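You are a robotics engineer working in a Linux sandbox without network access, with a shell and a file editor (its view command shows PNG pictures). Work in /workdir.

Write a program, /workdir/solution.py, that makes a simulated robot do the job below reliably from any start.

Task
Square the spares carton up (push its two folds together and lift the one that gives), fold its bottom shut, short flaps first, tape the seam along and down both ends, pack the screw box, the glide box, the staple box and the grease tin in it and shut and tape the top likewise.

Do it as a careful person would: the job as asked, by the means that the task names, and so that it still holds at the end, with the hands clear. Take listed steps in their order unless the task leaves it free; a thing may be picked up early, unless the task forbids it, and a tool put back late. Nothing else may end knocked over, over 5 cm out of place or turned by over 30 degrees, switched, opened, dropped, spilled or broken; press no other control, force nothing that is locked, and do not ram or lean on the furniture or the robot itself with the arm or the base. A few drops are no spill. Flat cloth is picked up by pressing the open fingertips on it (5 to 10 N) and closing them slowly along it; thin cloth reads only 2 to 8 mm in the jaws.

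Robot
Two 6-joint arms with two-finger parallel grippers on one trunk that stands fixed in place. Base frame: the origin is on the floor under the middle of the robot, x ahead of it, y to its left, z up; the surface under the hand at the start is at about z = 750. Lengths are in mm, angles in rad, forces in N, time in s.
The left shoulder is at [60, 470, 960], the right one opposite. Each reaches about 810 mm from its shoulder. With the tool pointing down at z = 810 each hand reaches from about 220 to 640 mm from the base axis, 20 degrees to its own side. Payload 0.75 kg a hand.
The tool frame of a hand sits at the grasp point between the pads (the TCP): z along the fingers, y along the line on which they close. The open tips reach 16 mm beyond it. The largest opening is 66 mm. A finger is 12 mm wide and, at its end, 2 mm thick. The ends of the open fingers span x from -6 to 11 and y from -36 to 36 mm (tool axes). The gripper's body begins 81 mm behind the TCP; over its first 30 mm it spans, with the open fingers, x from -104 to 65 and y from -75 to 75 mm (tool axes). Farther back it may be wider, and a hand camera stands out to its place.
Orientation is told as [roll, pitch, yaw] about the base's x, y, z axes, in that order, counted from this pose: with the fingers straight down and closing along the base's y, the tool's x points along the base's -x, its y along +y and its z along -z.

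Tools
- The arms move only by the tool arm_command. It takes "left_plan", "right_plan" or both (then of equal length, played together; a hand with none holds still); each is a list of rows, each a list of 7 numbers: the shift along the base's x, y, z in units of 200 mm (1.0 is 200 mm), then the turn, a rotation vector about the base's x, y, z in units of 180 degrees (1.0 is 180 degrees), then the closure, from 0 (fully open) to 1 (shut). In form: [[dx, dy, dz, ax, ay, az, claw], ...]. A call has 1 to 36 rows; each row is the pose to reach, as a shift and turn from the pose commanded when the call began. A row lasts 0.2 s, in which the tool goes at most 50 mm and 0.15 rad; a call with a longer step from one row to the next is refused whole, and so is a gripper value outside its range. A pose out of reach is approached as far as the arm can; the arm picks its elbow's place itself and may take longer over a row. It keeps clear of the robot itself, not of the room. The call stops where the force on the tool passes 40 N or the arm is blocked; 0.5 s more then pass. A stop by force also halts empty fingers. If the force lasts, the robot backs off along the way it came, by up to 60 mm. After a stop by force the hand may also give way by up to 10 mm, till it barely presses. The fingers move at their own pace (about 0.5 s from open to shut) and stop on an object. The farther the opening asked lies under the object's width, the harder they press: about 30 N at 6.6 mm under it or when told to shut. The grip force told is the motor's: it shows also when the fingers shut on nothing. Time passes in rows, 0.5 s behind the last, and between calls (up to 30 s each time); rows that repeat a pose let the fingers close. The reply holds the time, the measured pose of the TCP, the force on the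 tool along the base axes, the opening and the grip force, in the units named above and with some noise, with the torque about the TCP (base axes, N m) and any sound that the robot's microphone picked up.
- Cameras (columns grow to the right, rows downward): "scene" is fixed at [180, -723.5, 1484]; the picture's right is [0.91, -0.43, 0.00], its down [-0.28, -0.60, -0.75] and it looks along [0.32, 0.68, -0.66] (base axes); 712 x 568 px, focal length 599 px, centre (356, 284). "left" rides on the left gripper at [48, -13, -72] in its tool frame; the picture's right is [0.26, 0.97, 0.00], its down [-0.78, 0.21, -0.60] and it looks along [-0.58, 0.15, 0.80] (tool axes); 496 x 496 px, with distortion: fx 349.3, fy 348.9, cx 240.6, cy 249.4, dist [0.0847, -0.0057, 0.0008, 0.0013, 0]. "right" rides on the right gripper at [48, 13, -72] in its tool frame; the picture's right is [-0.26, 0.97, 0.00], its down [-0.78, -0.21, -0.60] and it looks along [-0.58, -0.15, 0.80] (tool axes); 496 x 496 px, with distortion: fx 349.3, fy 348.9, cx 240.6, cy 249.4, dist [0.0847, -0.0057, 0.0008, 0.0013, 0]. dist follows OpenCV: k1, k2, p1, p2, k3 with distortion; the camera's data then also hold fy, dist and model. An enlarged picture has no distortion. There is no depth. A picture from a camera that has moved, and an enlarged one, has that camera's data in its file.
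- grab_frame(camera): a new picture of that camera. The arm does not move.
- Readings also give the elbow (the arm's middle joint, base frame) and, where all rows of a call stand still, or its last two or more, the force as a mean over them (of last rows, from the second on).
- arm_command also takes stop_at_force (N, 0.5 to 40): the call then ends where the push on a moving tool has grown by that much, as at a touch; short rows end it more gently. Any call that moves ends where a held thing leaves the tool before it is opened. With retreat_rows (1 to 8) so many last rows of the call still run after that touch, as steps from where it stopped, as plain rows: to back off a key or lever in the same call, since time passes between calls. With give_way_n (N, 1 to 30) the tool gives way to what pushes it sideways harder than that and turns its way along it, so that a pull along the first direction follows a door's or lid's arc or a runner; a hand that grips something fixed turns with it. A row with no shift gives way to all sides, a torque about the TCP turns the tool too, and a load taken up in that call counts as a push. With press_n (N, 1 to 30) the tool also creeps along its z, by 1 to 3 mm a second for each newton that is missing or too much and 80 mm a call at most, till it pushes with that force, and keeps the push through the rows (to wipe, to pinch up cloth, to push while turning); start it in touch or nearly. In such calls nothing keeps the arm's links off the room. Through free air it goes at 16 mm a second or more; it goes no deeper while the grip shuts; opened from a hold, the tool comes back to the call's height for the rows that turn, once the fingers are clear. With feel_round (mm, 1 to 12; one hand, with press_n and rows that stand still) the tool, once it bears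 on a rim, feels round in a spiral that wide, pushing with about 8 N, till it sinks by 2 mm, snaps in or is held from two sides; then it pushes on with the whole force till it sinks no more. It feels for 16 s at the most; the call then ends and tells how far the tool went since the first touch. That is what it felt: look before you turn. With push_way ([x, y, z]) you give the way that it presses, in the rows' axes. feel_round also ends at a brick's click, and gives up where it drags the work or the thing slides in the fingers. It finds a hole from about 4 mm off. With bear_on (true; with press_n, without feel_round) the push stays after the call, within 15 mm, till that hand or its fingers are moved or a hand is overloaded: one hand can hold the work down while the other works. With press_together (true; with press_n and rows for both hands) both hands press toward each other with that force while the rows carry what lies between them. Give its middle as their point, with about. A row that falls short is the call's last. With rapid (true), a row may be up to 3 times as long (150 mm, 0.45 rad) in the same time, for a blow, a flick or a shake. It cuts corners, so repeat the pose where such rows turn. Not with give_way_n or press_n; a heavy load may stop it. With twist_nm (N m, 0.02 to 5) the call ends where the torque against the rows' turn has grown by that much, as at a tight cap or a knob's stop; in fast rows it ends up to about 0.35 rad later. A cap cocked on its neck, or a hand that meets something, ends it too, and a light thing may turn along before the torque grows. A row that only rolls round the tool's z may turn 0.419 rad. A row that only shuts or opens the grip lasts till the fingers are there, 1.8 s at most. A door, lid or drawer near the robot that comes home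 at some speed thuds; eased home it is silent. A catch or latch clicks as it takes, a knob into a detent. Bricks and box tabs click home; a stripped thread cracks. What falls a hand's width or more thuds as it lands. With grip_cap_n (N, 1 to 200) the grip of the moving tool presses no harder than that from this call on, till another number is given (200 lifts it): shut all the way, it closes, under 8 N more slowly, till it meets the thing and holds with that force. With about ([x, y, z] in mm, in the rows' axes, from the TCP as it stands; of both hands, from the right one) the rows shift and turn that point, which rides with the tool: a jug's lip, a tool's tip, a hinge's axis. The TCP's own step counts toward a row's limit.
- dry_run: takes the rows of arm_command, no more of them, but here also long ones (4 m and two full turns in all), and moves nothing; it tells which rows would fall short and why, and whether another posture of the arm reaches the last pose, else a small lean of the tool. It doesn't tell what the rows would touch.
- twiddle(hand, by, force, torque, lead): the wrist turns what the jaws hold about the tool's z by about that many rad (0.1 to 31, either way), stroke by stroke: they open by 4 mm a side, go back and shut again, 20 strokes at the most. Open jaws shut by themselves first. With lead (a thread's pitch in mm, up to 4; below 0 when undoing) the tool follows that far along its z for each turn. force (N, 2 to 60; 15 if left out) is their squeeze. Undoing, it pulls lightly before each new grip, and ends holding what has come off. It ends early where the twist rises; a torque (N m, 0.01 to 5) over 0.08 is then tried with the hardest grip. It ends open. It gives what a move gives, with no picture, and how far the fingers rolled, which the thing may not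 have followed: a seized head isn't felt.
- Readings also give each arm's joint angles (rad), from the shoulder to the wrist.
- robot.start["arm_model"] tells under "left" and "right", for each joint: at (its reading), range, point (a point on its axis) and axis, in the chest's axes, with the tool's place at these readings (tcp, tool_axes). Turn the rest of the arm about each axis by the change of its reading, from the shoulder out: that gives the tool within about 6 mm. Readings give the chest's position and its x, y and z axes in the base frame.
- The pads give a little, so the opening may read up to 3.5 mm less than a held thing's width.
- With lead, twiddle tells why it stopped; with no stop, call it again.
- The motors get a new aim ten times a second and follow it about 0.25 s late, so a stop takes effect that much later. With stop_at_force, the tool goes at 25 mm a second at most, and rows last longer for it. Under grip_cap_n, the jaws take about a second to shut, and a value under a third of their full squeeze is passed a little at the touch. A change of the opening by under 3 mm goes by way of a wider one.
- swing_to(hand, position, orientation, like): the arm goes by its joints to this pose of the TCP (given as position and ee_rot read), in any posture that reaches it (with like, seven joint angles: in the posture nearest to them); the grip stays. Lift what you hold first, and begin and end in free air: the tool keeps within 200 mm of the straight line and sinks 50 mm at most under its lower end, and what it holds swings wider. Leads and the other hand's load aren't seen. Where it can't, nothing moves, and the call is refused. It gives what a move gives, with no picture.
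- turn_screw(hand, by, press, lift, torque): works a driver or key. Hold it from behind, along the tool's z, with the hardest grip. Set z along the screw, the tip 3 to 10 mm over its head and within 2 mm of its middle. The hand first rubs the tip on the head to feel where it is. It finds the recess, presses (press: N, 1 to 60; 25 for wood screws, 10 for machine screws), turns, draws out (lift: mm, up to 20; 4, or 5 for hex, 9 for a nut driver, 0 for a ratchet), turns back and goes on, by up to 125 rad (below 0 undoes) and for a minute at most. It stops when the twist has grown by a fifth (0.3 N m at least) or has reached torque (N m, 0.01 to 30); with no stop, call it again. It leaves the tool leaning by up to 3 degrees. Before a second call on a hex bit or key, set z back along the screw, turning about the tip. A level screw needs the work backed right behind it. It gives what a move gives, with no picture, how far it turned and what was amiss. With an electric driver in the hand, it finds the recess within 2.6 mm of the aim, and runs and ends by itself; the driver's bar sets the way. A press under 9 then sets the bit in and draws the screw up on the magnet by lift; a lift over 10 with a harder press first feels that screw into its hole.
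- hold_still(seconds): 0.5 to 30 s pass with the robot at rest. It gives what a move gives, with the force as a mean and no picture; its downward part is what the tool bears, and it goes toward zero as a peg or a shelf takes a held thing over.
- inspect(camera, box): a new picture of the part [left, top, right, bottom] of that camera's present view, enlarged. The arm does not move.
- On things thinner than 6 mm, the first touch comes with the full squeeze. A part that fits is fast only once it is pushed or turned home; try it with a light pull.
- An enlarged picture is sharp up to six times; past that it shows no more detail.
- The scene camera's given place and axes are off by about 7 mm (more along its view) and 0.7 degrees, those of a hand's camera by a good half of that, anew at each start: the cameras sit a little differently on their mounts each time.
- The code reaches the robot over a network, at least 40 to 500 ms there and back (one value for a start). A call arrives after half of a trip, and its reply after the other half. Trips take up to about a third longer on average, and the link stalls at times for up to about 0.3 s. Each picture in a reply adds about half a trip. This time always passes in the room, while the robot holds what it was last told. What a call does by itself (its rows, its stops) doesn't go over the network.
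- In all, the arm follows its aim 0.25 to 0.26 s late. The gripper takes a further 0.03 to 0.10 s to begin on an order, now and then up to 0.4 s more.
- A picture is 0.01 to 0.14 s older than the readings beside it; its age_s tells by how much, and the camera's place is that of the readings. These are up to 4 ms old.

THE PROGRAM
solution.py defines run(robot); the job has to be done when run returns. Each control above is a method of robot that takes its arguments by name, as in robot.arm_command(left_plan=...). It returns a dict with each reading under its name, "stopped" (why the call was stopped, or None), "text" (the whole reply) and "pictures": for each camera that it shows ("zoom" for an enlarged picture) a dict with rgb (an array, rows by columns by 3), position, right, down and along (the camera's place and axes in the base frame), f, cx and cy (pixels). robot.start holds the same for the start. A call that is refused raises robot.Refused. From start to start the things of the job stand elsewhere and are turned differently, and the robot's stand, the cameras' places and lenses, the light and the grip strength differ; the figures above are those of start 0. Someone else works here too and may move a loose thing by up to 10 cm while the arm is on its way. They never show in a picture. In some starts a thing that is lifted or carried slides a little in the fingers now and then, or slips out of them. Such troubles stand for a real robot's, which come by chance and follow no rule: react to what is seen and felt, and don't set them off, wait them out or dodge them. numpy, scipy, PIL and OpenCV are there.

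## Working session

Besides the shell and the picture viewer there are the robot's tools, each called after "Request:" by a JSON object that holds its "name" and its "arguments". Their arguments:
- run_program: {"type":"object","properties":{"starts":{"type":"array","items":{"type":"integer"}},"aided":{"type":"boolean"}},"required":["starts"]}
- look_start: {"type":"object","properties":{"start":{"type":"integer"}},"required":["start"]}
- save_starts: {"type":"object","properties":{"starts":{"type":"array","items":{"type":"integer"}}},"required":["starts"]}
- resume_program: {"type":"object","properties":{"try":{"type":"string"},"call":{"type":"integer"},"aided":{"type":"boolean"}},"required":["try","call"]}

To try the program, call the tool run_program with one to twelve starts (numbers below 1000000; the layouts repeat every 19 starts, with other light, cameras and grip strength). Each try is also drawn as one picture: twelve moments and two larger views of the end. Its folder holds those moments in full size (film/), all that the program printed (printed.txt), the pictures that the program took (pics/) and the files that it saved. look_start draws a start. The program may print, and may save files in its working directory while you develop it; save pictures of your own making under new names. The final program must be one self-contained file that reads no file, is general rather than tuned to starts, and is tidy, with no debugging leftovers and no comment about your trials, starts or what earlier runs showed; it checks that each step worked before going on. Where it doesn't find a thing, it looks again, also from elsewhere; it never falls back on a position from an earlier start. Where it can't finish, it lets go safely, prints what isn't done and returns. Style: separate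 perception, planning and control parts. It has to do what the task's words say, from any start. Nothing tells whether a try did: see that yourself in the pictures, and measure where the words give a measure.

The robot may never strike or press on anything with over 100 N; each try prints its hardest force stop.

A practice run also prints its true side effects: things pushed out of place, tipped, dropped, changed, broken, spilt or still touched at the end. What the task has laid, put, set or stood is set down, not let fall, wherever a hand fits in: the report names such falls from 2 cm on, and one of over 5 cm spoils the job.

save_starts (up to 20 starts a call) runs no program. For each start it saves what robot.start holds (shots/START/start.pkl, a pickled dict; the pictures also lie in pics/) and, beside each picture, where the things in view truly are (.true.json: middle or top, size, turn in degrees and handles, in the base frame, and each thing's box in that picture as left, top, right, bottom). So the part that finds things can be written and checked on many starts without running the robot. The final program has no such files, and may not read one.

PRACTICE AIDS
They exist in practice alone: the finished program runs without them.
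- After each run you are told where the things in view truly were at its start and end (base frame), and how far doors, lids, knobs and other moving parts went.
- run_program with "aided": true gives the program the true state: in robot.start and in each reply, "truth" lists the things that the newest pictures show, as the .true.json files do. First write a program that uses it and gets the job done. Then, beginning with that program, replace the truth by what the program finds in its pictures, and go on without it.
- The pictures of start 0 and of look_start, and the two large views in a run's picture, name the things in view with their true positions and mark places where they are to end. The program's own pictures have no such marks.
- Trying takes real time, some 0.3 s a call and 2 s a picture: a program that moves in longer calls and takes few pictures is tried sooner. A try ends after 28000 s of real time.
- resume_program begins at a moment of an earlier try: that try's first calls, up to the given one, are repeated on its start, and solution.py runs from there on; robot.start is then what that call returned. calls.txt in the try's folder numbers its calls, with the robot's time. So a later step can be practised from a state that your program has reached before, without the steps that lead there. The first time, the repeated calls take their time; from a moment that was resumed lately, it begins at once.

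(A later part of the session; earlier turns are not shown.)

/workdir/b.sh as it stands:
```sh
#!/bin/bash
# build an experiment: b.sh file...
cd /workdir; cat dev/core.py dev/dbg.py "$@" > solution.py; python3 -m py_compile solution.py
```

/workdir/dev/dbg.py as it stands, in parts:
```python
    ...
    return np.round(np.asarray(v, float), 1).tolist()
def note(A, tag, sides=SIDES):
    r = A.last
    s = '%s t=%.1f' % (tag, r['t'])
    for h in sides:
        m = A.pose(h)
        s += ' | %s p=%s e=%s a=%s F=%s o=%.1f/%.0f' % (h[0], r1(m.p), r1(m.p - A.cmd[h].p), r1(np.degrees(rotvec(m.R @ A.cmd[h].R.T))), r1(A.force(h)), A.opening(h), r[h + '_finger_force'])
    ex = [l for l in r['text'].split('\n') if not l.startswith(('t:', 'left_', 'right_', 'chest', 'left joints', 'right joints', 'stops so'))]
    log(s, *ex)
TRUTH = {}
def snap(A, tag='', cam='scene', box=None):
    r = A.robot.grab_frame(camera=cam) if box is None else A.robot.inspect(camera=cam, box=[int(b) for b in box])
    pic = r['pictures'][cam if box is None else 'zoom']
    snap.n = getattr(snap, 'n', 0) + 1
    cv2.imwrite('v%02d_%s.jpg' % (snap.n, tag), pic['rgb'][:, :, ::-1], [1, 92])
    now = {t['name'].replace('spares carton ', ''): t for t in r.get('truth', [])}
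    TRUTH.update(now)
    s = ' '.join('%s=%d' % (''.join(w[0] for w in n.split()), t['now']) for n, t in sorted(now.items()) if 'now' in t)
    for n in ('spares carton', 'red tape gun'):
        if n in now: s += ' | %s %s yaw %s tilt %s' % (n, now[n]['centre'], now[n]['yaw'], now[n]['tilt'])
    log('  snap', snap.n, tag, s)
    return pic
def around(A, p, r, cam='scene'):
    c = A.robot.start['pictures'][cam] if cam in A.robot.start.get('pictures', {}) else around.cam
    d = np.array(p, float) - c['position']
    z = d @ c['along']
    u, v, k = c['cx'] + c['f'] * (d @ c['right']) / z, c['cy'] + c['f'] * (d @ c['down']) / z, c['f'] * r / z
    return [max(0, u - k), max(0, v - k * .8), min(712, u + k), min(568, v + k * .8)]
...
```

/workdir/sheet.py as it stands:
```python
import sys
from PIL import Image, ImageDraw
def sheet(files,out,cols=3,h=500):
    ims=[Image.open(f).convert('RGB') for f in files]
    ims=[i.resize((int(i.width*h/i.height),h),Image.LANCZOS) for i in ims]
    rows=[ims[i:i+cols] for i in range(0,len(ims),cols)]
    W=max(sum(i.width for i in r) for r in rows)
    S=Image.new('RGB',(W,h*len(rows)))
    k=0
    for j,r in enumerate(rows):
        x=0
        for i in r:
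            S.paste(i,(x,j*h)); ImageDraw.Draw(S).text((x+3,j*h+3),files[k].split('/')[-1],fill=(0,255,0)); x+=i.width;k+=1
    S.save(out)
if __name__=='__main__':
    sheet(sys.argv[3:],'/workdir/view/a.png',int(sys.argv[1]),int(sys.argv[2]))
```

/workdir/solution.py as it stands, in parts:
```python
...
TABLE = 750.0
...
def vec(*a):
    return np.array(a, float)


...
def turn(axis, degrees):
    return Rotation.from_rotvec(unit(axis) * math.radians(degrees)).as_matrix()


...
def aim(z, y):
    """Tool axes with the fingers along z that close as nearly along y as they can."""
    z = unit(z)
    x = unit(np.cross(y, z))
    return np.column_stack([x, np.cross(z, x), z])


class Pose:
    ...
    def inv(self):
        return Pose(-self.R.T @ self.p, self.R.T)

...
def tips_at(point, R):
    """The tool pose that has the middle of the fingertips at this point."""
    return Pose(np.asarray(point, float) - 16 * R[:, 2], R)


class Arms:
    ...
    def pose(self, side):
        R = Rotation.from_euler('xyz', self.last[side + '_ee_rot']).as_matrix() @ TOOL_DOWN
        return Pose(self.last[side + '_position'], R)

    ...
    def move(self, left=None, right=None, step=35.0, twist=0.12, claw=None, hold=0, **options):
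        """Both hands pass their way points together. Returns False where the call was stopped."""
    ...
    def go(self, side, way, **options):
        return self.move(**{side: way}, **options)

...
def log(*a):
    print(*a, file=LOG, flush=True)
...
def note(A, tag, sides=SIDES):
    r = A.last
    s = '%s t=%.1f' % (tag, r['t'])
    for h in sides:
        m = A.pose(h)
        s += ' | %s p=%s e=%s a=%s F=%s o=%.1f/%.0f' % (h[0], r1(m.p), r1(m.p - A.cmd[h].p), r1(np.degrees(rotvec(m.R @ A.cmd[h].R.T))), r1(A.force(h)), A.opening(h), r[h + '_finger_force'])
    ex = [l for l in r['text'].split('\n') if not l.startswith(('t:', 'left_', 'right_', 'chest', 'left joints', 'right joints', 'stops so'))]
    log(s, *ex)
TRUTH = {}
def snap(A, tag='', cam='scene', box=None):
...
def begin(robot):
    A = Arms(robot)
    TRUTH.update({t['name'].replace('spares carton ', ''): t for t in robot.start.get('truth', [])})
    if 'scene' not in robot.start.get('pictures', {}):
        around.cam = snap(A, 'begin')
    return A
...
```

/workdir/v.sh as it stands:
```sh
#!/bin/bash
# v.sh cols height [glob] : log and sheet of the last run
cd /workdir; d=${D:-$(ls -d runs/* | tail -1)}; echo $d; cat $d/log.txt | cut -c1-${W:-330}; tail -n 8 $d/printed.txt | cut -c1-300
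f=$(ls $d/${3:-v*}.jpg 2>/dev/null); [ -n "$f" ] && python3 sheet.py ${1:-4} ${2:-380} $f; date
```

Request:
{"name": "run_program", "arguments": {"starts": [17]}}

```text
start 17: the program ran to its end; ended at 18 s after 10 calls; force stops 0; side effects: none; picture: runs/005_start17/film.png
truly, at the start (base frame, mm): spares carton middle [379.0, -100.0, 752.0], turned -90.0 degrees; screw box middle [328.0, 226.0, 771.0], turned -90.0 degrees; spares carton inside top [337.0, -100.0, 828.0], turned -90.0 degrees; glide box middle [432.0, 134.0, 781.0], turned -90.0 degrees; staple box middle [330.0, 134.0, 768.0], turned -90.0 degrees; grease tin middle [432.0, 226.0, 774.0], turned -90.0 degrees; picking tray middle [380.0, 180.0, 757.0], turned -90.0 degrees; spares carton left bottom flap middle [297.0, -65.0, 758.0], turned to 0.0 degrees (shut 90.0, open 0.0); spares carton front bottom flap middle [293.0, -100.0, 752.0], turned to 0.0 degrees (shut 90.0, open 0.0); spares carton left wall middle [379.0, -65.0, 758.0], turned to 2.0 degrees (shut 90.0, open 0.0); spares carton back bottom flap middle [293.0, -250.0, 761.0], turned to 0.0 degrees (shut 90.0, open 0.0); spares carton back wall middle [379.0, -250.0, 761.0], turned to 178.0 degrees (shut 90.0, open 0.0); spares carton left top flap middle [462.0, -65.0, 758.0], turned to 0.0 degrees (shut 90.0, open 0.0); spares carton right bottom flap middle [297.0, -285.0, 754.0], turned to -0.0 degrees (shut 90.0, open 0.0); spares carton front top flap middle [466.0, -100.0, 752.0], turned to 0.0 degrees (shut 90.0, open 0.0); screw middle [586.0, 24.0, 821.0], turned -90.0 degrees
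truly, at the end (base frame, mm): spares carton middle [379.0, -100.0, 752.0], turned -90.0 degrees; screw box middle [328.0, 226.0, 771.0], turned -90.0 degrees; spares carton inside top [337.0, -100.0, 828.0], turned -90.0 degrees; glide box middle [432.0, 134.0, 781.0], turned -90.0 degrees; staple box middle [330.0, 134.0, 768.0], turned -90.0 degrees; grease tin middle [432.0, 226.0, 774.0], turned -90.0 degrees; red tape gun middle [409.0, -530.0, 779.0], turned 0.0 degrees; picking tray middle [380.0, 180.0, 757.0], turned -90.0 degrees; spares carton right bottom flap middle [297.0, -285.0, 754.0], turned to -0.0 degrees (shut 90.0, open 0.0); spares carton right wall middle [379.0, -285.0, 754.0], turned to 2.0 degrees (shut 90.0, open 0.0); spares carton left bottom flap middle [297.0, -65.0, 758.0], turned to 0.0 degrees (shut 90.0, open 0.0); spares carton left wall middle [379.0, -65.0, 758.0], turned to 2.0 degrees (shut 90.0, open 0.0); spares carton back bottom flap middle [293.0, -250.0, 761.0], turned to 0.0 degrees (shut 90.0, open 0.0); screw middle [586.0, 24.0, 821.0], turned -90.0 degrees; spares carton back wall middle [379.0, -250.0, 761.0], turned to 178.0 degrees (shut 90.0, open 0.0); spares carton left top flap middle [462.0, -65.0, 758.0], turned to 0.0 degrees (shut 90.0, open 0.0)
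truly, parts that move: spares carton left bottom flap turns from 90 (shut) to 0 (open) degrees: 0 at the start, 0 to 0 on the way, 0 at the end; spares carton front bottom flap turns from 90 (shut) to 0 (open) degrees: 0 at the start, 0 to 0 on the way, 0 at the end; spares carton left wall turns from 90 (shut) to 0 (open) degrees: 2 at the start, 2 to 2 on the way, 2 at the end; spares carton back bottom flap turns from 90 (shut) to 0 (open) degrees: 0 at the start, 0 to 0 on the way, 0 at the end; spares carton back wall turns from 90 (shut) to 0 (open) degrees: 178 at the start, 178 to 178 on the way, 178 at the end; spares carton left top flap turns from 90 (shut) to 0 (open) degrees: 0 at the start, 0 to 0 on the way, 0 at the end; spares carton right bottom flap turns from 90 (shut) to 0 (open) degrees: -0 at the start, -0 to -0 on the way, -0 at the end; spares carton front top flap turns from 90 (shut) to 0 (open) degrees: 0 at the start, 0 to 0 on the way, 0 at the end
```

```bash
cd /workdir; ./v.sh; python3 - <<'E'
import pickle,glob,numpy as np,cv2
d=sorted(glob.glob('/workdir/runs/*'))[-1]
out=[]
for k,(c,p,R) in enumerate(pickle.load(open(d+'/g.pkl','rb'))):
    ax=R[:,1] if k!=1 else R[:,0]
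    a,b=np.meshgrid(np.arange(-150,150,.4),np.arange(-230,40,.4))
    P=p+a[...,None]*ax+b[...,None]*R[:,2]-c['position']
    z=P@c['along']
    im=cv2.remap(c['rgb'],(c['cx']+c['f']*(P@c['right'])/z).astype('f4'),(c['cy']+c['f']*(P@c['down'])/z).astype('f4'),1)
    im=(255*(im/255.)**.55).astype('u1')
    for g in range(-140,150,20):
        x=int((g+150)/.4); cv2.line(im,(x,0),(x,674),(0,200,255) if g else (255,0,0),1); cv2.putText(im,str(g),(x-12,668),0,.4,(0,0,255))
    for g in range(-220,40,20):
        y=int((g+230)/.4); cv2.line(im,(0,y),(749,y),(0,200,255) if g else (255,0,0),1); cv2.putText(im,str(g),(2,y-2),0,.4,(0,0,255))
    out.append(im)
cv2.imwrite('/workdir/view/a.png',np.hstack(out)[:,:,::-1])
E
```

```text
runs/005_start17
p t=7.9 | l p=[332.6, 131.7, 1030.5] e=[-1.1, 0.1, -6.6] a=[0.9, 0.5, 0.1] F=[-8.1, 8.8, -4.2] o=65.8/0 | r p=[299.1, -500.1, 995.8] e=[-0.9, -0.1, -4.2] a=[0.0, 1.0, -0.1] F=[6.5, -0.4, 1.7] o=65.6/0
  snap 1 g 
p t=12.5 | l p=[333.3, 131.7, 1030.4] e=[-0.4, 0.1, -6.7] a=[0.7, 0.6, -0.2] F=[-4.5, 5.2, -1.5] o=65.8/0 | r p=[298.8, -500.1, 995.6] e=[-1.2, -0.1, -4.4] a=[0.0, 1.0, -0.1] F=[5.2, -0.2, 0.9] o=65.6/0
  snap 2 g 
p t=17.4 | l p=[333.4, 131.7, 1030.8] e=[-0.3, 0.1, -6.3] a=[0.9, 0.5, 0.0] F=[-6.8, 7.4, -3.6] o=0.0/22 | r p=[298.7, -500.2, 995.5] e=[-1.3, -0.2, -4.5] a=[0.0, 1.0, -0.1] F=[4.4, -0.3, 0.5] o=65.6/0
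  snap 3 g 
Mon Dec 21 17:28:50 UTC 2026
```

View /workdir/view/a.png

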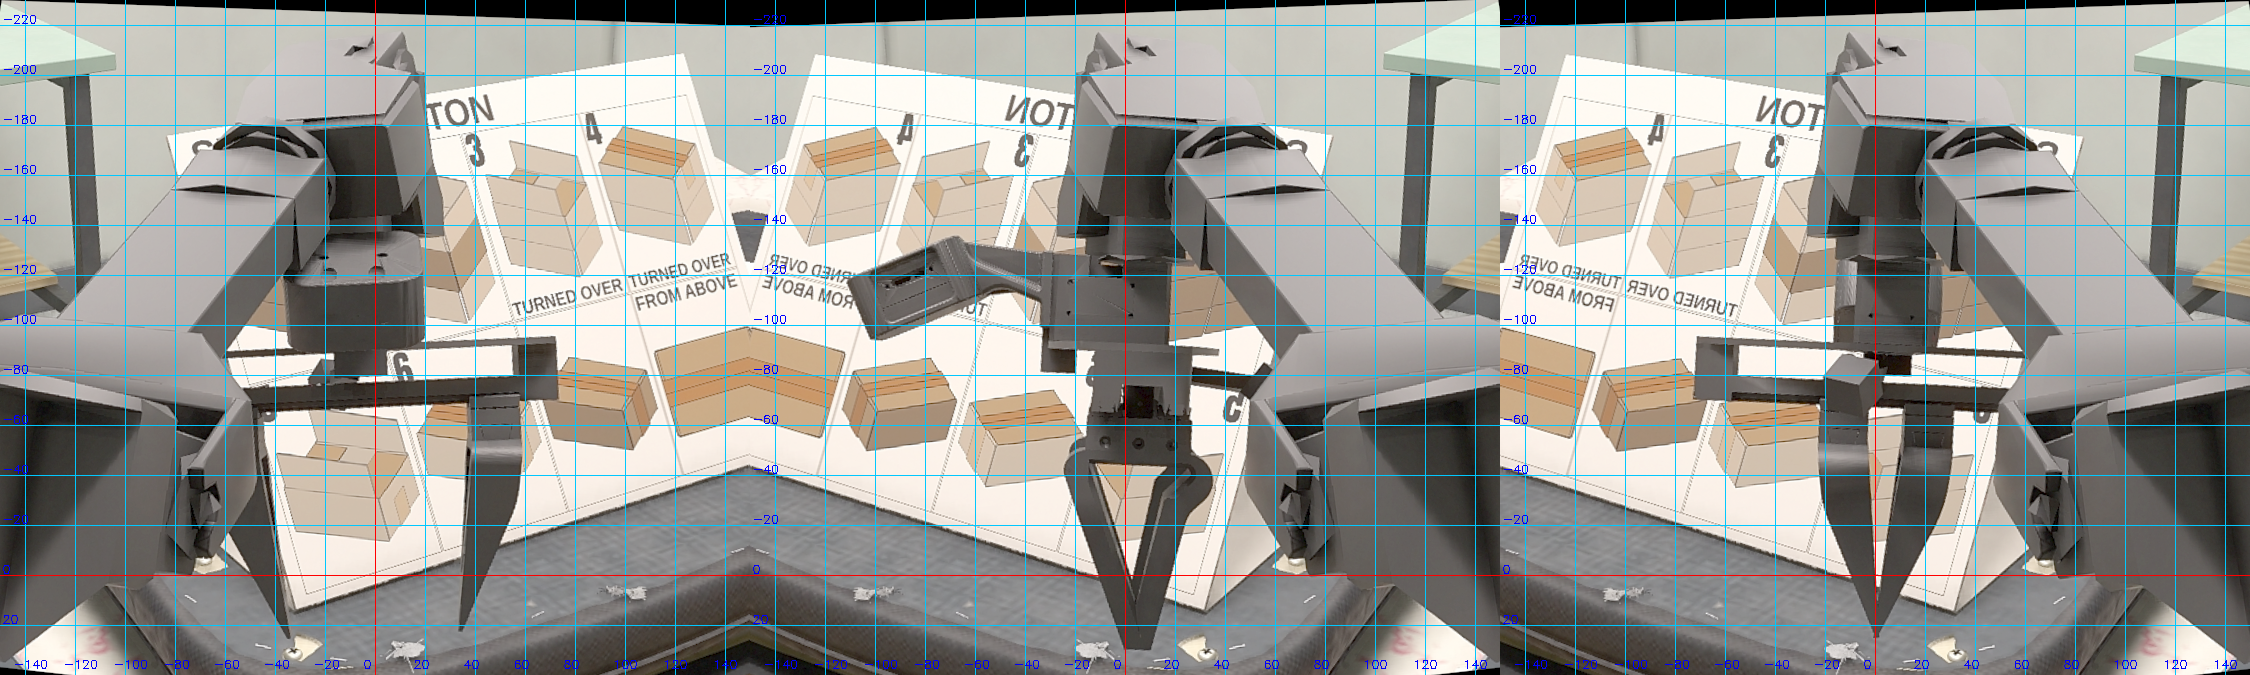

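```bash
cd /workdir
cat > dev/e1.py <<'E'
def tipuvz(A, C, s):
    return C.inv() @ (A.pose(s) @ vec(0, 0, 16))
def run(robot):
    A = begin(robot)
    c = TRUTH['spares carton']
    C = Pose([c['centre'][0], c['centre'][1], TABLE], turn(Z, c['yaw']))
    u, v = C.R[:, 0], C.R[:, 1]
    L = lambda a, z, t=15: tips_at(C @ vec(a, 0, z), turn(v, -t) @ aim(-Z, v))
    R = lambda a, z, t=35: tips_at(C @ vec(a, 0, z), turn(v, t) @ aim(-Z, -v))
    log(L(0,0).R[:,0], R(0,0).R[:,0])
    A.move(L(-135, 50), R(280, 50), hold=2); note(A, 'over')
    A.go('left', L(-135, -10), stop_at_force=6, step=6); note(A, 'ltouch')
    zl = tipuvz(A, C, 'left')[2]
    A.go('right', R(280, -10), stop_at_force=6, step=6); note(A, 'rtouch')
    zr = tipuvz(A, C, 'right')[2]
    snap(A, 'l', 'left'); snap(A, 'r', 'right')
    A.move(L(-108, zl), R(254, zr), step=6); note(A, 'in'); snap(A, 'in')
    for a in (15, 30, 50, 70, 90, 110):
        t = math.radians(a); s = min(50, a * .8)
        A.move(L(-108 + s, zl, min(42, 15 + a * .3)), R(s + 112 + 138 * math.cos(t), zr + 138 * math.sin(t), 35 + a * .2), step=10); note(A, 'a%d' % a); snap(A, 'a%d' % a)
    A.go('right', A.cmd['right'] + 120 * u, step=15); note(A, 'off'); snap(A, 'off')
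    robot.hold_still(seconds=10); snap(A, 'later')
E
./b.sh dev/e1.py
```

```text
(no output)
```

Request:
{"name": "run_program", "arguments": {"starts": [17], "aided": true}}

```text
start 17: the program ran to its end; ended at 42 s after 23 calls; force stops 0; side effects: carton left is still touched; picture: runs/006_start17/film.png
truly, at the start (base frame, mm): spares carton middle [379.0, -100.0, 752.0], turned -90.0 degrees; screw box middle [328.0, 226.0, 771.0], turned -90.0 degrees; spares carton inside top [337.0, -100.0, 828.0], turned -90.0 degrees; glide box middle [432.0, 134.0, 781.0], turned -90.0 degrees; staple box middle [330.0, 134.0, 768.0], turned -90.0 degrees; grease tin middle [432.0, 226.0, 774.0], turned -90.0 degrees; picking tray middle [380.0, 180.0, 757.0], turned -90.0 degrees; spares carton left bottom flap middle [297.0, -65.0, 758.0], turned to 0.0 degrees (shut 90.0, open 0.0); spares carton front bottom flap middle [293.0, -100.0, 752.0], turned to 0.0 degrees (shut 90.0, open 0.0); spares carton left wall middle [379.0, -65.0, 758.0], turned to 2.0 degrees (shut 90.0, open 0.0); spares carton back bottom flap middle [293.0, -250.0, 761.0], turned to 0.0 degrees (shut 90.0, open 0.0); spares carton back wall middle [379.0, -250.0, 761.0], turned to 178.0 degrees (shut 90.0, open 0.0); spares carton left top flap middle [462.0, -65.0, 758.0], turned to 0.0 degrees (shut 90.0, open 0.0); spares carton right bottom flap middle [297.0, -285.0, 754.0], turned to -0.0 degrees (shut 90.0, open 0.0); spares carton front top flap middle [466.0, -100.0, 752.0], turned to 0.0 degrees (shut 90.0, open 0.0); screw middle [586.0, 24.0, 821.0], turned -90.0 degrees
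truly, at the end (base frame, mm): spares carton middle [381.0, -133.0, 752.0], turned -94.0 degrees; screw box middle [328.0, 226.0, 771.0], turned -90.0 degrees; spares carton inside top [339.0, -130.0, 828.0], turned -94.0 degrees; glide box middle [432.0, 134.0, 781.0], turned -90.0 degrees; staple box middle [330.0, 134.0, 768.0], turned -90.0 degrees; grease tin middle [432.0, 226.0, 774.0], turned -90.0 degrees; spares carton left wall middle [383.0, -98.0, 758.0], turned to 2.0 degrees (shut 90.0, open 0.0); spares carton left top flap middle [465.0, -103.0, 758.0], turned to 0.0 degrees (shut 90.0, open 0.0); spares carton left bottom flap middle [301.0, -92.0, 758.0], turned to 0.0 degrees (shut 90.0, open 0.0); spares carton front top flap middle [467.0, -139.0, 752.0], turned to 0.1 degrees (shut 90.0, open 0.0); spares carton front bottom flap middle [295.0, -127.0, 752.0], turned to 0.0 degrees (shut 90.0, open 0.0); spares carton back wall middle [370.0, -282.0, 761.0], turned to 178.0 degrees (shut 90.0, open 0.0); spares carton back top flap middle [456.0, -288.0, 761.0], turned to 0.0 degrees (shut 90.0, open 0.0); spares carton right bottom flap middle [285.0, -311.0, 754.0], turned to -0.0 degrees (shut 90.0, open 0.0); spares carton back bottom flap middle [284.0, -276.0, 761.0], turned to 0.0 degrees (shut 90.0, open 0.0); screw middle [586.0, 24.0, 821.0], turned -90.0 degrees
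truly, parts that move: spares carton left bottom flap turns from 90 (shut) to 0 (open) degrees: 0 at the start, 0 to 0 on the way, 0 at the end; spares carton front bottom flap turns from 90 (shut) to 0 (open) degrees: 0 at the start, 0 to 0 on the way, 0 at the end; spares carton left wall turns from 90 (shut) to 0 (open) degrees: 2 at the start, 2 to 2 on the way, 2 at the end; spares carton back bottom flap turns from 90 (shut) to 0 (open) degrees: 0 at the start, 0 to 0 on the way, 0 at the end; spares carton back wall turns from 90 (shut) to 0 (open) degrees: 178 at the start, 178 to 178 on the way, 178 at the end; spares carton left top flap turns from 90 (shut) to 0 (open) degrees: 0 at the start, 0 to 0 on the way, 0 at the end; spares carton right bottom flap turns from 90 (shut) to 0 (open) degrees: -0 at the start, -0 to -0 on the way, -0 at the end; spares carton front top flap turns from 90 (shut) to 0 (open) degrees: 0 at the start, 0 to 0.1 on the way, 0.1 at the end
```

```bash
cd /workdir; W=215 ./v.sh 4 380
```

```text
runs/006_start17
[-2.14478618e-16  9.65925826e-01 -2.58819045e-01] [ 1.81888292e-16 -8.19152044e-01 -5.73576436e-01]
over t=4.0 | l p=[374.0, 44.4, 813.9] e=[-5.0, 5.3, -1.6] a=[0.7, 1.3, -0.4] F=[-7.2, 7.9, 2.0] o=65.8/0 | r p=[374.1, -388.9, 817.8] e=[-4.9, 0.3, 4.7] a=[0.3, 1.5, 0.4] F=[-7.4, 0.6, 2.0] o=65.6/0
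ltouch t=7.3 | l p=[376.5, 40.3, 766.8] e=[0.0, 0.0, 0.0] a=[0.0, 0.0, 0.0] F=[0.2, -1.3, -1.7] o=65.8/0 | r p=[374.9, -388.9, 817.9] e=[-4.1, 0.3, 4.8] a=[0.3, 1.5, 0.4] F=[-0.8, 1.1, -0.3] o=65.6/0 stopped in row 
rtouch t=10.7 | l p=[375.4, 41.9, 766.9] e=[-1.1, 1.6, 0.1] a=[0.3, 0.4, -0.3] F=[0.6, -1.1, 0.8] o=65.8/0 | r p=[375.5, -389.2, 768.5] e=[0.0, 0.0, 0.0] a=[0.0, 0.0, 0.0] F=[1.8, -1.6, 0.1] o=65.4/0 stopped in row 
  snap 1 l bbf=0 bw=178 fbf=0 ftf=0 lbf=0 ltf=0 lw=2 rbf=0 | spares carton [379.0, -100.0, 752.0] yaw -90.0 tilt 0 | red tape gun [409.0, -530.0, 779.0] yaw 0.0 tilt 0
  snap 2 r bw=178 fbf=0 lbf=0 ltf=0 lw=2 rbf=0 rtf=0 rw=2 | spares carton [379.0, -100.0, 752.0] yaw -90.0 tilt 0 | red tape gun [409.0, -530.0, 779.0] yaw 0.0 tilt 0
in t=13.5 | l p=[380.0, 13.9, 770.1] e=[1.0, 1.8, 3.3] a=[0.2, 0.2, -0.3] F=[-7.7, 10.9, 2.6] o=65.9/0 | r p=[378.9, -373.4, 768.9] e=[-0.1, -10.2, 0.3] a=[-0.2, 1.4, -1.8] F=[-2.0, -8.6, 6.6] o=64.8/0
  snap 3 in btf=0 bw=178 fbf=0 ftf=0 lbf=0 ltf=0 lw=2 rbf=0 rtf=0 rw=2 | spares carton [380.0, -101.0, 752.0] yaw -90.0 tilt 0
a15 t=15.6 | l p=[382.2, 1.9, 771.7] e=[3.2, 0.6, 5.3] a=[0.1, -0.2, -0.7] F=[3.0, -1.9, 3.8] o=66.0/0 | r p=[378.2, -367.0, 800.2] e=[-0.8, 0.1, -3.6] a=[-0.5, 1.0, -0.5] F=[6.4, 0.4, -7.0] o=66.0/0
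  snap 4 a15 btf=0 bw=178 fbf=0 ftf=0 lbf=0 ltf=0 lw=2 rbf=0 rtf=0 rw=2 | spares carton [380.0, -106.0, 752.0] yaw -92.0 tilt 0
a30 t=17.7 | l p=[383.3, -7.9, 772.1] e=[4.3, 1.6, 6.1] a=[-0.1, -0.5, -0.4] F=[2.4, -1.6, 5.5] o=66.0/0 | r p=[375.4, -365.4, 830.6] e=[-3.6, 0.6, -6.0] a=[-0.5, 1.7, -0.4] F=[0.0, 1.6, -7.2] o=66.0/0
  snap 5 a30 btf=0 bw=178 fbf=0 ftf=0 lbf=0 ltf=0 lw=2 rbf=0 rtf=0 rw=2 | spares carton [381.0, -117.0, 752.0] yaw -92.0 tilt 0
a50 t=20.1 | l p=[382.4, -23.0, 772.0] e=[3.4, 1.0, 6.8] a=[-0.3, -0.5, -0.2] F=[-1.1, 3.5, 4.4] o=65.9/0 | r p=[375.8, -352.3, 866.6] e=[-3.2, -0.3, -5.9] a=[-0.5, 2.3, -0.8] F=[-0.6, 0.0, -6.6] o=66.0/0
  snap 6 a50 btf=0 bw=178 fbf=0 ftf=0 lbf=0 ltf=0 lw=2 rbf=0 rtf=0 rw=2 | spares carton [380.0, -126.0, 752.0] yaw -93.0 tilt 0
a70 t=22.4 | l p=[381.7, -34.1, 771.9] e=[2.7, -1.5, 7.6] a=[-0.6, -0.5, -0.6] F=[1.7, -2.0, 4.1] o=66.0/0 | r p=[375.1, -321.6, 889.5] e=[-3.9, -0.3, -6.2] a=[-0.9, 2.2, -0.2] F=[0.0, -0.2, -6.0] o=66.0/0
  snap 7 a70 btf=0 bw=178 fbf=0 ftf=0 lbf=0 ltf=0 lw=2 rbf=0 rtf=0 rw=2 | spares carton [380.0, -132.0, 752.0] yaw -94.0 tilt 0
a90 t=24.7 | l p=[380.3, -33.6, 771.2] e=[1.3, -2.3, 8.0] a=[-0.6, -0.5, -0.5] F=[4.2, -2.0, 7.6] o=66.0/0 | r p=[375.6, -277.0, 901.4] e=[-3.4, -2.2, -1.7] a=[-0.5, 1.5, -0.4] F=[-4.5, -0.8, 1.0] o=66.0/0
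  snap 8 a90 bbf=0 btf=0 bw=178 fbf=0 ftf=0 lbf=0 ltf=0 lw=2 rtf=0 rw=2 | spares carton [380.0, -133.0, 752.0] yaw -94.0 tilt 0
a110 t=27.1 | l p=[380.3, -33.7, 771.3] e=[1.3, -2.4, 8.1] a=[-0.6, -0.5, -0.4] F=[3.8, -1.9, 7.0] o=65.9/0 | r p=[375.7, -230.0, 894.2] e=[-3.3, -1.8, 0.3] a=[-0.9, 1.3, -0.4] F=[-8.1, -3.0, 3.0] o=66.0/0
  snap 9 a110 bbf=0 btf=0 bw=178 fbf=0 ftf=0 lbf=0 ltf=0 lw=2 rtf=0 rw=2 | spares carton [381.0, -133.0, 752.0] yaw -94.0 tilt 0
off t=30.1 | l p=[380.3, -33.7, 771.4] e=[1.3, -2.4, 8.2] a=[-0.6, -0.6, -0.2] F=[2.6, -2.6, 6.0] o=66.0/0 | r p=[378.5, -347.6, 894.1] e=[-0.5, 0.6, 0.2] a=[-0.2, 1.5, -0.7] F=[-7.9, 1.2, 1.2] o=66.0/0
  snap 10 off btf=0 bw=178 fbf=0 ftf=0 lbf=0 ltf=0 lw=2 rbf=0 rtf=0 rw=2 | spares carton [381.0, -133.0, 752.0] yaw -94.0 tilt 0
  snap 11 later btf=0 bw=178 fbf=0 ftf=0 lbf=0 ltf=0 lw=2 rbf=0 rtf=0 rw=2 | spares carton [381.0, -133.0, 752.0] yaw -94.0 tilt 0
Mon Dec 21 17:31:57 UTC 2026
```

View /workdir/view/a.png

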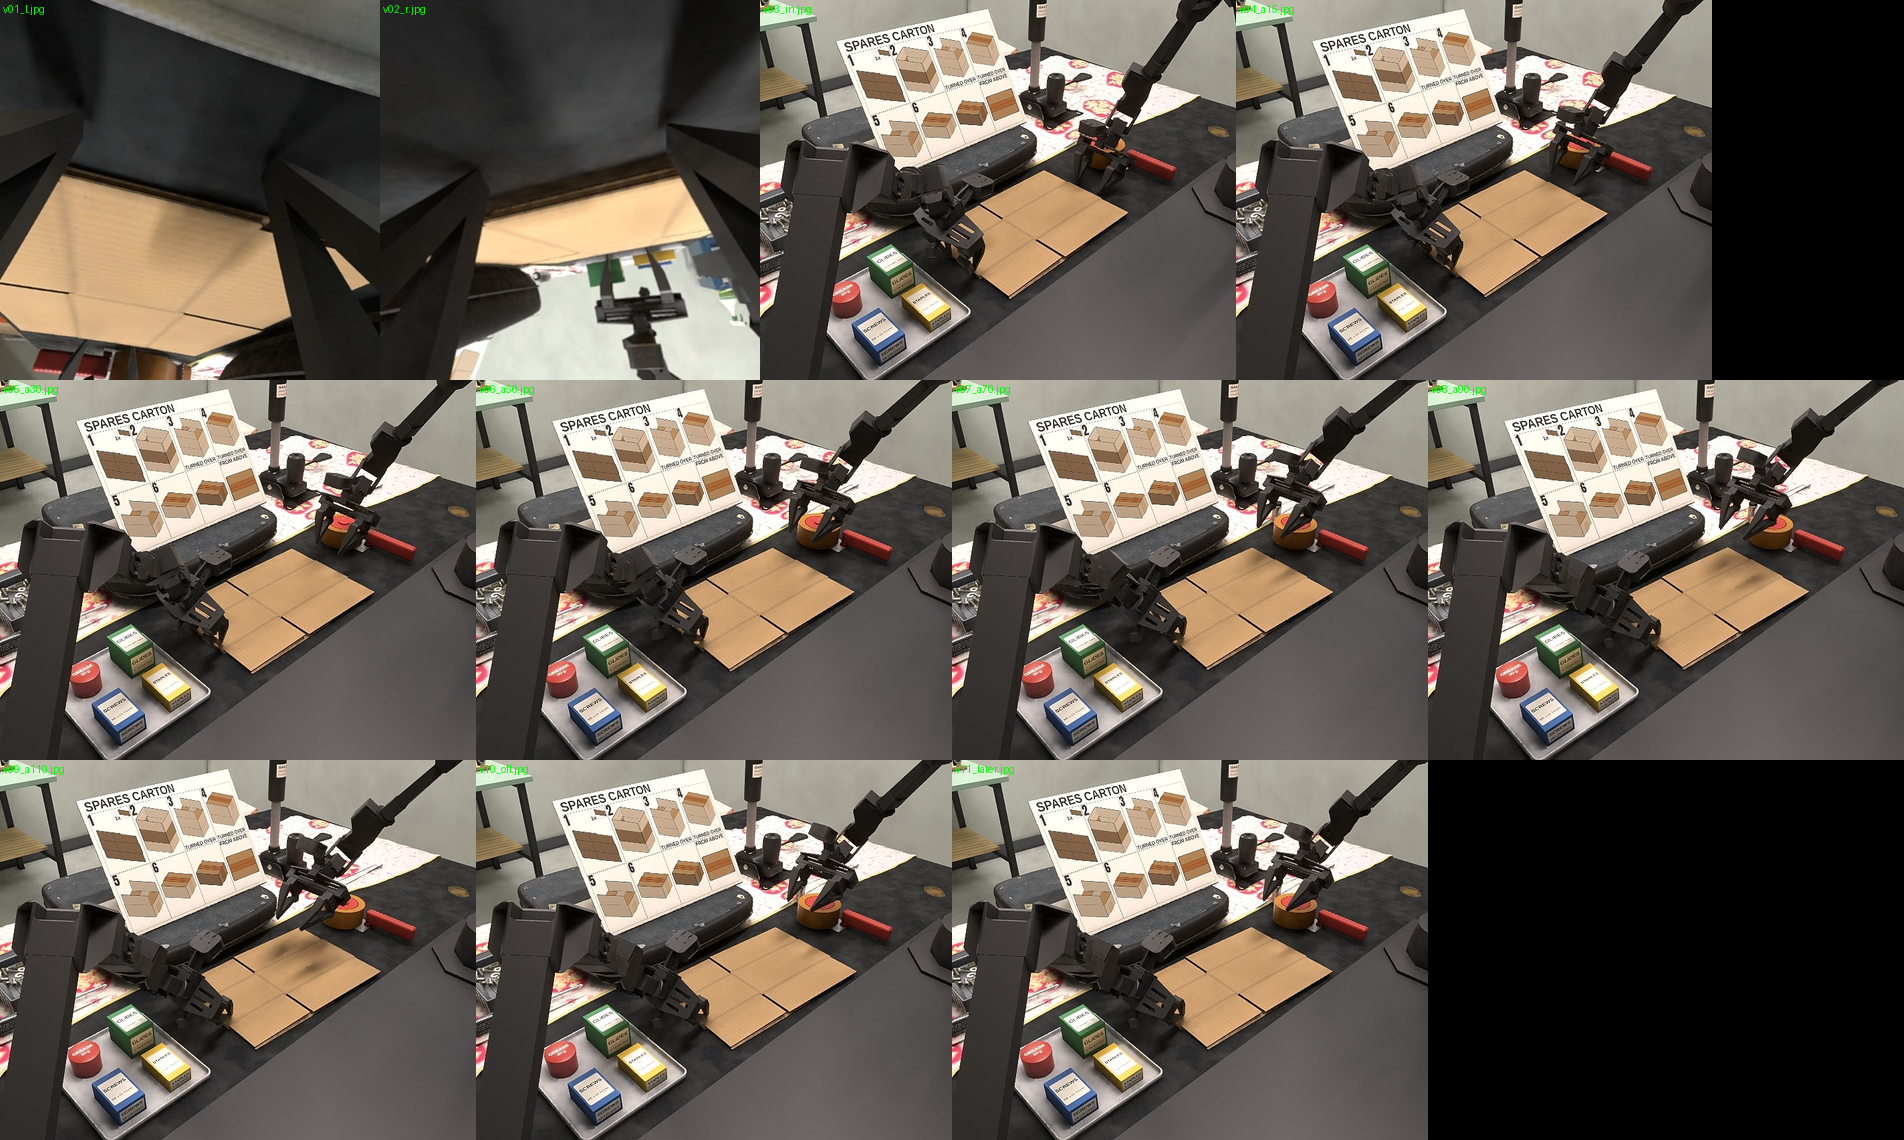

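```bash
cd /workdir; cat > dev/e1.py <<'E'
def tipuvz(A, C, s):
    return C.inv() @ (A.pose(s) @ vec(0, 0, 16))
def run(robot):
    A = begin(robot)
    c = TRUTH['spares carton']
    C = Pose([c['centre'][0], c['centre'][1], TABLE], turn(Z, c['yaw']))
    u, v = C.R[:, 0], C.R[:, 1]
    L = lambda a, z, t=15: tips_at(C @ vec(a, 0, z), turn(v, -t) @ aim(-Z, v))
    R = lambda a, z, t=35: tips_at(C @ vec(a, 0, z), turn(v, t) @ aim(-Z, -v))
    A.move(L(-135, 30), R(280, 30), hold=2)
    A.go('left', L(-135, -10), stop_at_force=6, step=6)
    zl = tipuvz(A, C, 'left')[2]
    A.go('right', R(280, -10), stop_at_force=6, step=6)
    zr = tipuvz(A, C, 'right')[2]
    A.move(L(-108, zl), R(275, zr + 3), step=6); note(A, 'in')
    A.go('right', R(230, zr + 3), stop_at_force=12, step=4); note(A, 'push'); snap(A, 'push', box=around(A, C @ vec(257, 0, 10), 100)); snap(A, 'r', 'right')
    u0 = tipuvz(A, C, 'right')[0]; log(u0, zl, zr)
    for dz, du in ((6, 8), (12, 12), (20, 15), (35, 18)):
        A.go('right', R(u0 - du, zr + dz), step=4); note(A, 'z%d' % dz); snap(A, 'z%d' % dz, box=around(A, C @ vec(257, 0, 10), 100))
    for a in (30, 50, 70, 90, 110):
        t = math.radians(a); s = min(40, a * .6)
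        A.move(L(-108 + s, zl, min(42, 15 + a * .3)), R(s + u0 - 142 + 132 * math.cos(t), zr + 132 * math.sin(t), 35 + a * .2), step=10); note(A, 'a%d' % a); snap(A, 'a%d' % a)
    A.go('right', A.cmd['right'] + 120 * u, step=15); note(A, 'off'); snap(A, 'off')
    robot.hold_still(seconds=10); snap(A, 'later')
E
sed -i "s/p=%s e=%s a=%s F=%s o=%.1f\/%.0f' % (h\[0\], r1(m.p), r1(m.p - A.cmd\[h\].p), r1(np.degrees(rotvec(m.R @ A.cmd\[h\].R.T))), r1(A.force(h))/p=%s e=%s a=%.1f F=%s o=%.1f\/%.0f' % (h[0], r0(m.p), r0(m.p - A.cmd[h].p), np.degrees(m.gap(A.cmd[h])[1]), r0(A.force(h))/; s/^def note/def r0(v):\n    return ','.join('%d' % round(x) for x in v)\ndef note/; s/| %s %s yaw %s tilt %s' % (n, now\[n\]\['centre'\]/| %s %s y%d t%s' % (n[-3:], r0(now[n]['centre'])/; s/log(s, \*ex)/log(s, *[e[:150] if 'as much as was asked' not in e else 'TOUCH' for e in ex])/" dev/dbg.py
./b.sh dev/e1.py
```

```text
(no output)
```

Request:
{"name": "run_program", "arguments": {"starts": [17], "aided": true}}

```text
start 17: the program ran to its end; ended at 48 s after 29 calls; force stops 2, the hardest at 52 N; side effects: order glides is still touched; picture: runs/007_start17/film.png
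truly, at the start (base frame, mm): spares carton middle [379.0, -100.0, 752.0], turned -90.0 degrees; screw box middle [328.0, 226.0, 771.0], turned -90.0 degrees; spares carton inside top [337.0, -100.0, 828.0], turned -90.0 degrees; glide box middle [432.0, 134.0, 781.0], turned -90.0 degrees; staple box middle [330.0, 134.0, 768.0], turned -90.0 degrees; grease tin middle [432.0, 226.0, 774.0], turned -90.0 degrees; picking tray middle [380.0, 180.0, 757.0], turned -90.0 degrees; spares carton left bottom flap middle [297.0, -65.0, 758.0], turned to 0.0 degrees (shut 90.0, open 0.0); spares carton front bottom flap middle [293.0, -100.0, 752.0], turned to 0.0 degrees (shut 90.0, open 0.0); spares carton left wall middle [379.0, -65.0, 758.0], turned to 2.0 degrees (shut 90.0, open 0.0); spares carton back bottom flap middle [293.0, -250.0, 761.0], turned to 0.0 degrees (shut 90.0, open 0.0); spares carton back wall middle [379.0, -250.0, 761.0], turned to 178.0 degrees (shut 90.0, open 0.0); spares carton left top flap middle [462.0, -65.0, 758.0], turned to 0.0 degrees (shut 90.0, open 0.0); spares carton right bottom flap middle [297.0, -285.0, 754.0], turned to -0.0 degrees (shut 90.0, open 0.0); spares carton front top flap middle [466.0, -100.0, 752.0], turned to 0.0 degrees (shut 90.0, open 0.0); screw middle [586.0, 24.0, 821.0], turned -90.0 degrees
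truly, at the end (base frame, mm): spares carton middle [398.0, -110.0, 752.0], turned -94.0 degrees; screw box middle [328.0, 226.0, 771.0], turned -90.0 degrees; spares carton inside top [356.0, -107.0, 829.0], turned -94.0 degrees; glide box middle [433.0, 136.0, 781.0], turned -92.0 degrees; staple box middle [330.0, 134.0, 768.0], turned -90.0 degrees; grease tin middle [432.0, 226.0, 774.0], turned -90.0 degrees; spares carton left wall middle [401.0, -75.0, 758.0], turned to 2.0 degrees (shut 90.0, open 0.0); spares carton left top flap middle [483.0, -81.0, 758.0], turned to 0.1 degrees (shut 90.0, open 0.0); red tape gun middle [409.0, -530.0, 779.0], turned 0.0 degrees; spares carton left bottom flap middle [319.0, -69.0, 758.0], turned to 0.2 degrees (shut 90.0, open 0.0); spares carton front top flap middle [484.0, -116.0, 752.0], turned to 0.1 degrees (shut 90.0, open 0.0); spares carton front bottom flap middle [312.0, -103.0, 752.0], turned to 0.1 degrees (shut 90.0, open 0.0); picking tray middle [380.0, 180.0, 757.0], turned -90.0 degrees; screw middle [586.0, 24.0, 821.0], turned -90.0 degrees; spares carton right wall middle [385.0, -294.0, 754.0], turned to 2.0 degrees (shut 90.0, open 0.0); spares carton right top flap middle [467.0, -300.0, 754.0], turned to -0.3 degrees (shut 90.0, open 0.0)
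truly, parts that move: spares carton left bottom flap turns from 90 (shut) to 0 (open) degrees: 0 at the start, 0 to 0.2 on the way, 0.2 at the end; spares carton front bottom flap turns from 90 (shut) to 0 (open) degrees: 0 at the start, 0 to 0.1 on the way, 0.1 at the end; spares carton left wall turns from 90 (shut) to 0 (open) degrees: 2 at the start, 2 to 2.3 on the way, 2 at the end; spares carton back bottom flap turns from 90 (shut) to 0 (open) degrees: 0 at the start, 0 to 0 on the way, 0 at the end; spares carton back wall turns from 90 (shut) to 0 (open) degrees: 178 at the start, 177.7 to 178 on the way, 177.7 at the end; spares carton left top flap turns from 90 (shut) to 0 (open) degrees: 0 at the start, 0 to 0.1 on the way, 0.1 at the end; spares carton right bottom flap turns from 90 (shut) to 0 (open) degrees: -0 at the start, -0 to -0 on the way, -0 at the end; spares carton front top flap turns from 90 (shut) to 0 (open) degrees: 0 at the start, -0.7 to 0.2 on the way, 0.1 at the end
```

```bash
cd /workdir; ./v.sh 5 300
```

```text
runs/007_start17
in t=10.9 | l p=381,14,770 e=2,2,3 a=0.4 F=-4,6,3 o=66.0/0 | r p=376,-387,769 e=-3,-2,-3 a=1.3 F=0,-1,-5 o=65.5/0
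push t=14.1 | l p=383,15,770 e=4,3,3 a=0.2 F=-2,3,0 o=66.0/0 | r p=385,-367,770 e=0,0,0 a=0.0 F=-3,2,0 o=65.5/0 TOUCH
  snap 1 push bbf=0 btf=0 bw=178 fbf=0 ftf=0 lbf=0 ltf=0 lw=2 rbf=0 | ton 378,-98,752 y-92 t0 | gun 409,-530,779 y0 t0
  snap 2 r btf=0 bw=178 fbf=0 ftf=0 lbf=0 ltf=0 lw=2 rbf=0 rtf=0 rw=2 | ton 378,-98,752 y-92 t0
257.80269556338897 1.6324530891071163 5.940187814628189
z6 t=16.5 | l p=383,16,770 e=4,4,3 a=0.3 F=-3,3,2 o=66.0/0 | r p=380,-365,771 e=1,-6,-4 a=0.3 F=6,-2,-7 o=65.6/0
  snap 3 z6 btf=0 bw=178 fbf=0 ftf=0 lbf=0 ltf=0 lw=2 rbf=0 rtf=0 rw=2 | ton 377,-98,752 y-92 t0
z12 t=18.4 | l p=384,16,770 e=5,4,3 a=0.3 F=-1,3,2 o=66.0/0 | r p=381,-364,775 e=2,-9,-6 a=0.4 F=4,-5,-7 o=65.5/0
  snap 4 z12 btf=0 bw=178 fbf=0 ftf=0 lbf=0 ltf=0 lw=2 rbf=0 rtf=0 rw=2 | ton 378,-97,753 y-92 t1
z20 t=20.4 | l p=385,17,770 e=6,5,3 a=0.3 F=-1,5,3 o=66.0/0 | r p=382,-363,783 e=3,-11,-6 a=0.6 F=6,-6,-8 o=65.5/0
  snap 5 z20 btf=0 bw=178 fbf=0 ftf=0 lbf=0 ltf=0 lw=2 rbf=0 rtf=0 rw=2 | ton 379,-96,756 y-92 t2
z35 t=22.5 | l p=385,18,770 e=6,6,3 a=0.4 F=-2,4,2 o=66.0/0 | r p=383,-361,798 e=4,-12,-6 a=0.8 F=6,-7,-7 o=65.5/0
  snap 6 z35 btf=0 bw=178 fbf=0 ftf=0 lbf=0 ltf=0 lw=2 rbf=0 rtf=0 rw=2 | ton 380,-95,760 y-92 t5
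a30 t=24.6 | l p=393,10,769 e=14,13,3 a=1.1 F=6,2,8 o=66.0/0 | r p=379,-368,828 e=0,-9,-6 a=0.5 F=1,-7,-7 o=65.5/0
  snap 7 a30 btf=0 bw=178 fbf=0 ftf=0 lbf=0 ltf=0 lw=2 rbf=0 rtf=0 rw=2 | ton 388,-105,770 y-93 t9
a50 t=26.8 | l p=398,8,768 e=19,22,3 a=1.7 F=1,13,11 o=66.0/1 | r p=382,-364,862 e=3,-22,-7 a=1.7 F=-3,-15,-2 o=65.6/0
  snap 8 a50 btf=0 bw=178 fbf=0 ftf=0 lbf=0 ltf=0 lw=2 rbf=0 rtf=0 rw=2 | ton 394,-106,780 y-94 t15
a70 t=28.9 | l p=404,6,770 e=25,28,5 a=1.6 F=-6,28,20 o=66.0/0 | r p=386,-358,880 e=7,-45,-11 a=3.9 F=-10,-34,2 o=65.6/0
  snap 9 a70 btf=3 bw=177 fbf=0 ftf=0 lbf=0 ltf=0 lw=2 rbf=0 rtf=-3 rw=2 | ton 399,-104,785 y-94 t18
a90 t=30.9 | l p=404,6,770 e=0,0,0 a=0.0 F=-5,4,3 o=66.0/0 | r p=386,-358,881 e=0,0,0 a=0.0 F=-3,0,2 o=65.6/0 stopped in row 3 (right hand): the force on the tool passed its limit at 52 N (the readings are from after the stop); the commanded pose is now the me
  snap 10 a90 btf=1 bw=178 fbf=0 ftf=0 lbf=0 ltf=0 lw=2 rbf=0 rtf=-1 rw=2 | ton 398,-104,786 y-94 t18
a110 t=33.5 | l p=404,7,770 e=0,0,0 a=0.0 F=-2,4,4 o=66.0/0 | r p=392,-359,880 e=0,0,0 a=0.0 F=-2,0,-3 o=65.6/0 stopped in row 7 (right hand): the force on the tool passed its limit at 52 N (the readings are from after the stop); the commanded pose is now the me
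  snap 11 a110 btf=1 bw=177 fbf=0 ftf=0 lbf=0 ltf=0 lw=2 rbf=0 rtf=-1 rw=2 | ton 399,-103,785 y-94 t18
off t=36.4 | l p=404,7,770 e=0,0,0 a=0.4 F=-1,1,1 o=66.0/0 | r p=391,-475,882 e=-1,4,2 a=0.4 F=-8,4,1 o=65.6/0
  snap 12 off fbf=0 ftf=0 lbf=0 ltf=0 lw=2 rtf=0 rw=2 | ton 398,-110,752 y-94 t0 | gun 409,-530,779 y0 t0
  snap 13 later fbf=0 ftf=0 lbf=0 ltf=0 lw=2 rtf=0 rw=2 | ton 398,-110,752 y-94 t0 | gun 409,-530,779 y0 t0
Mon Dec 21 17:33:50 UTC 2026
```

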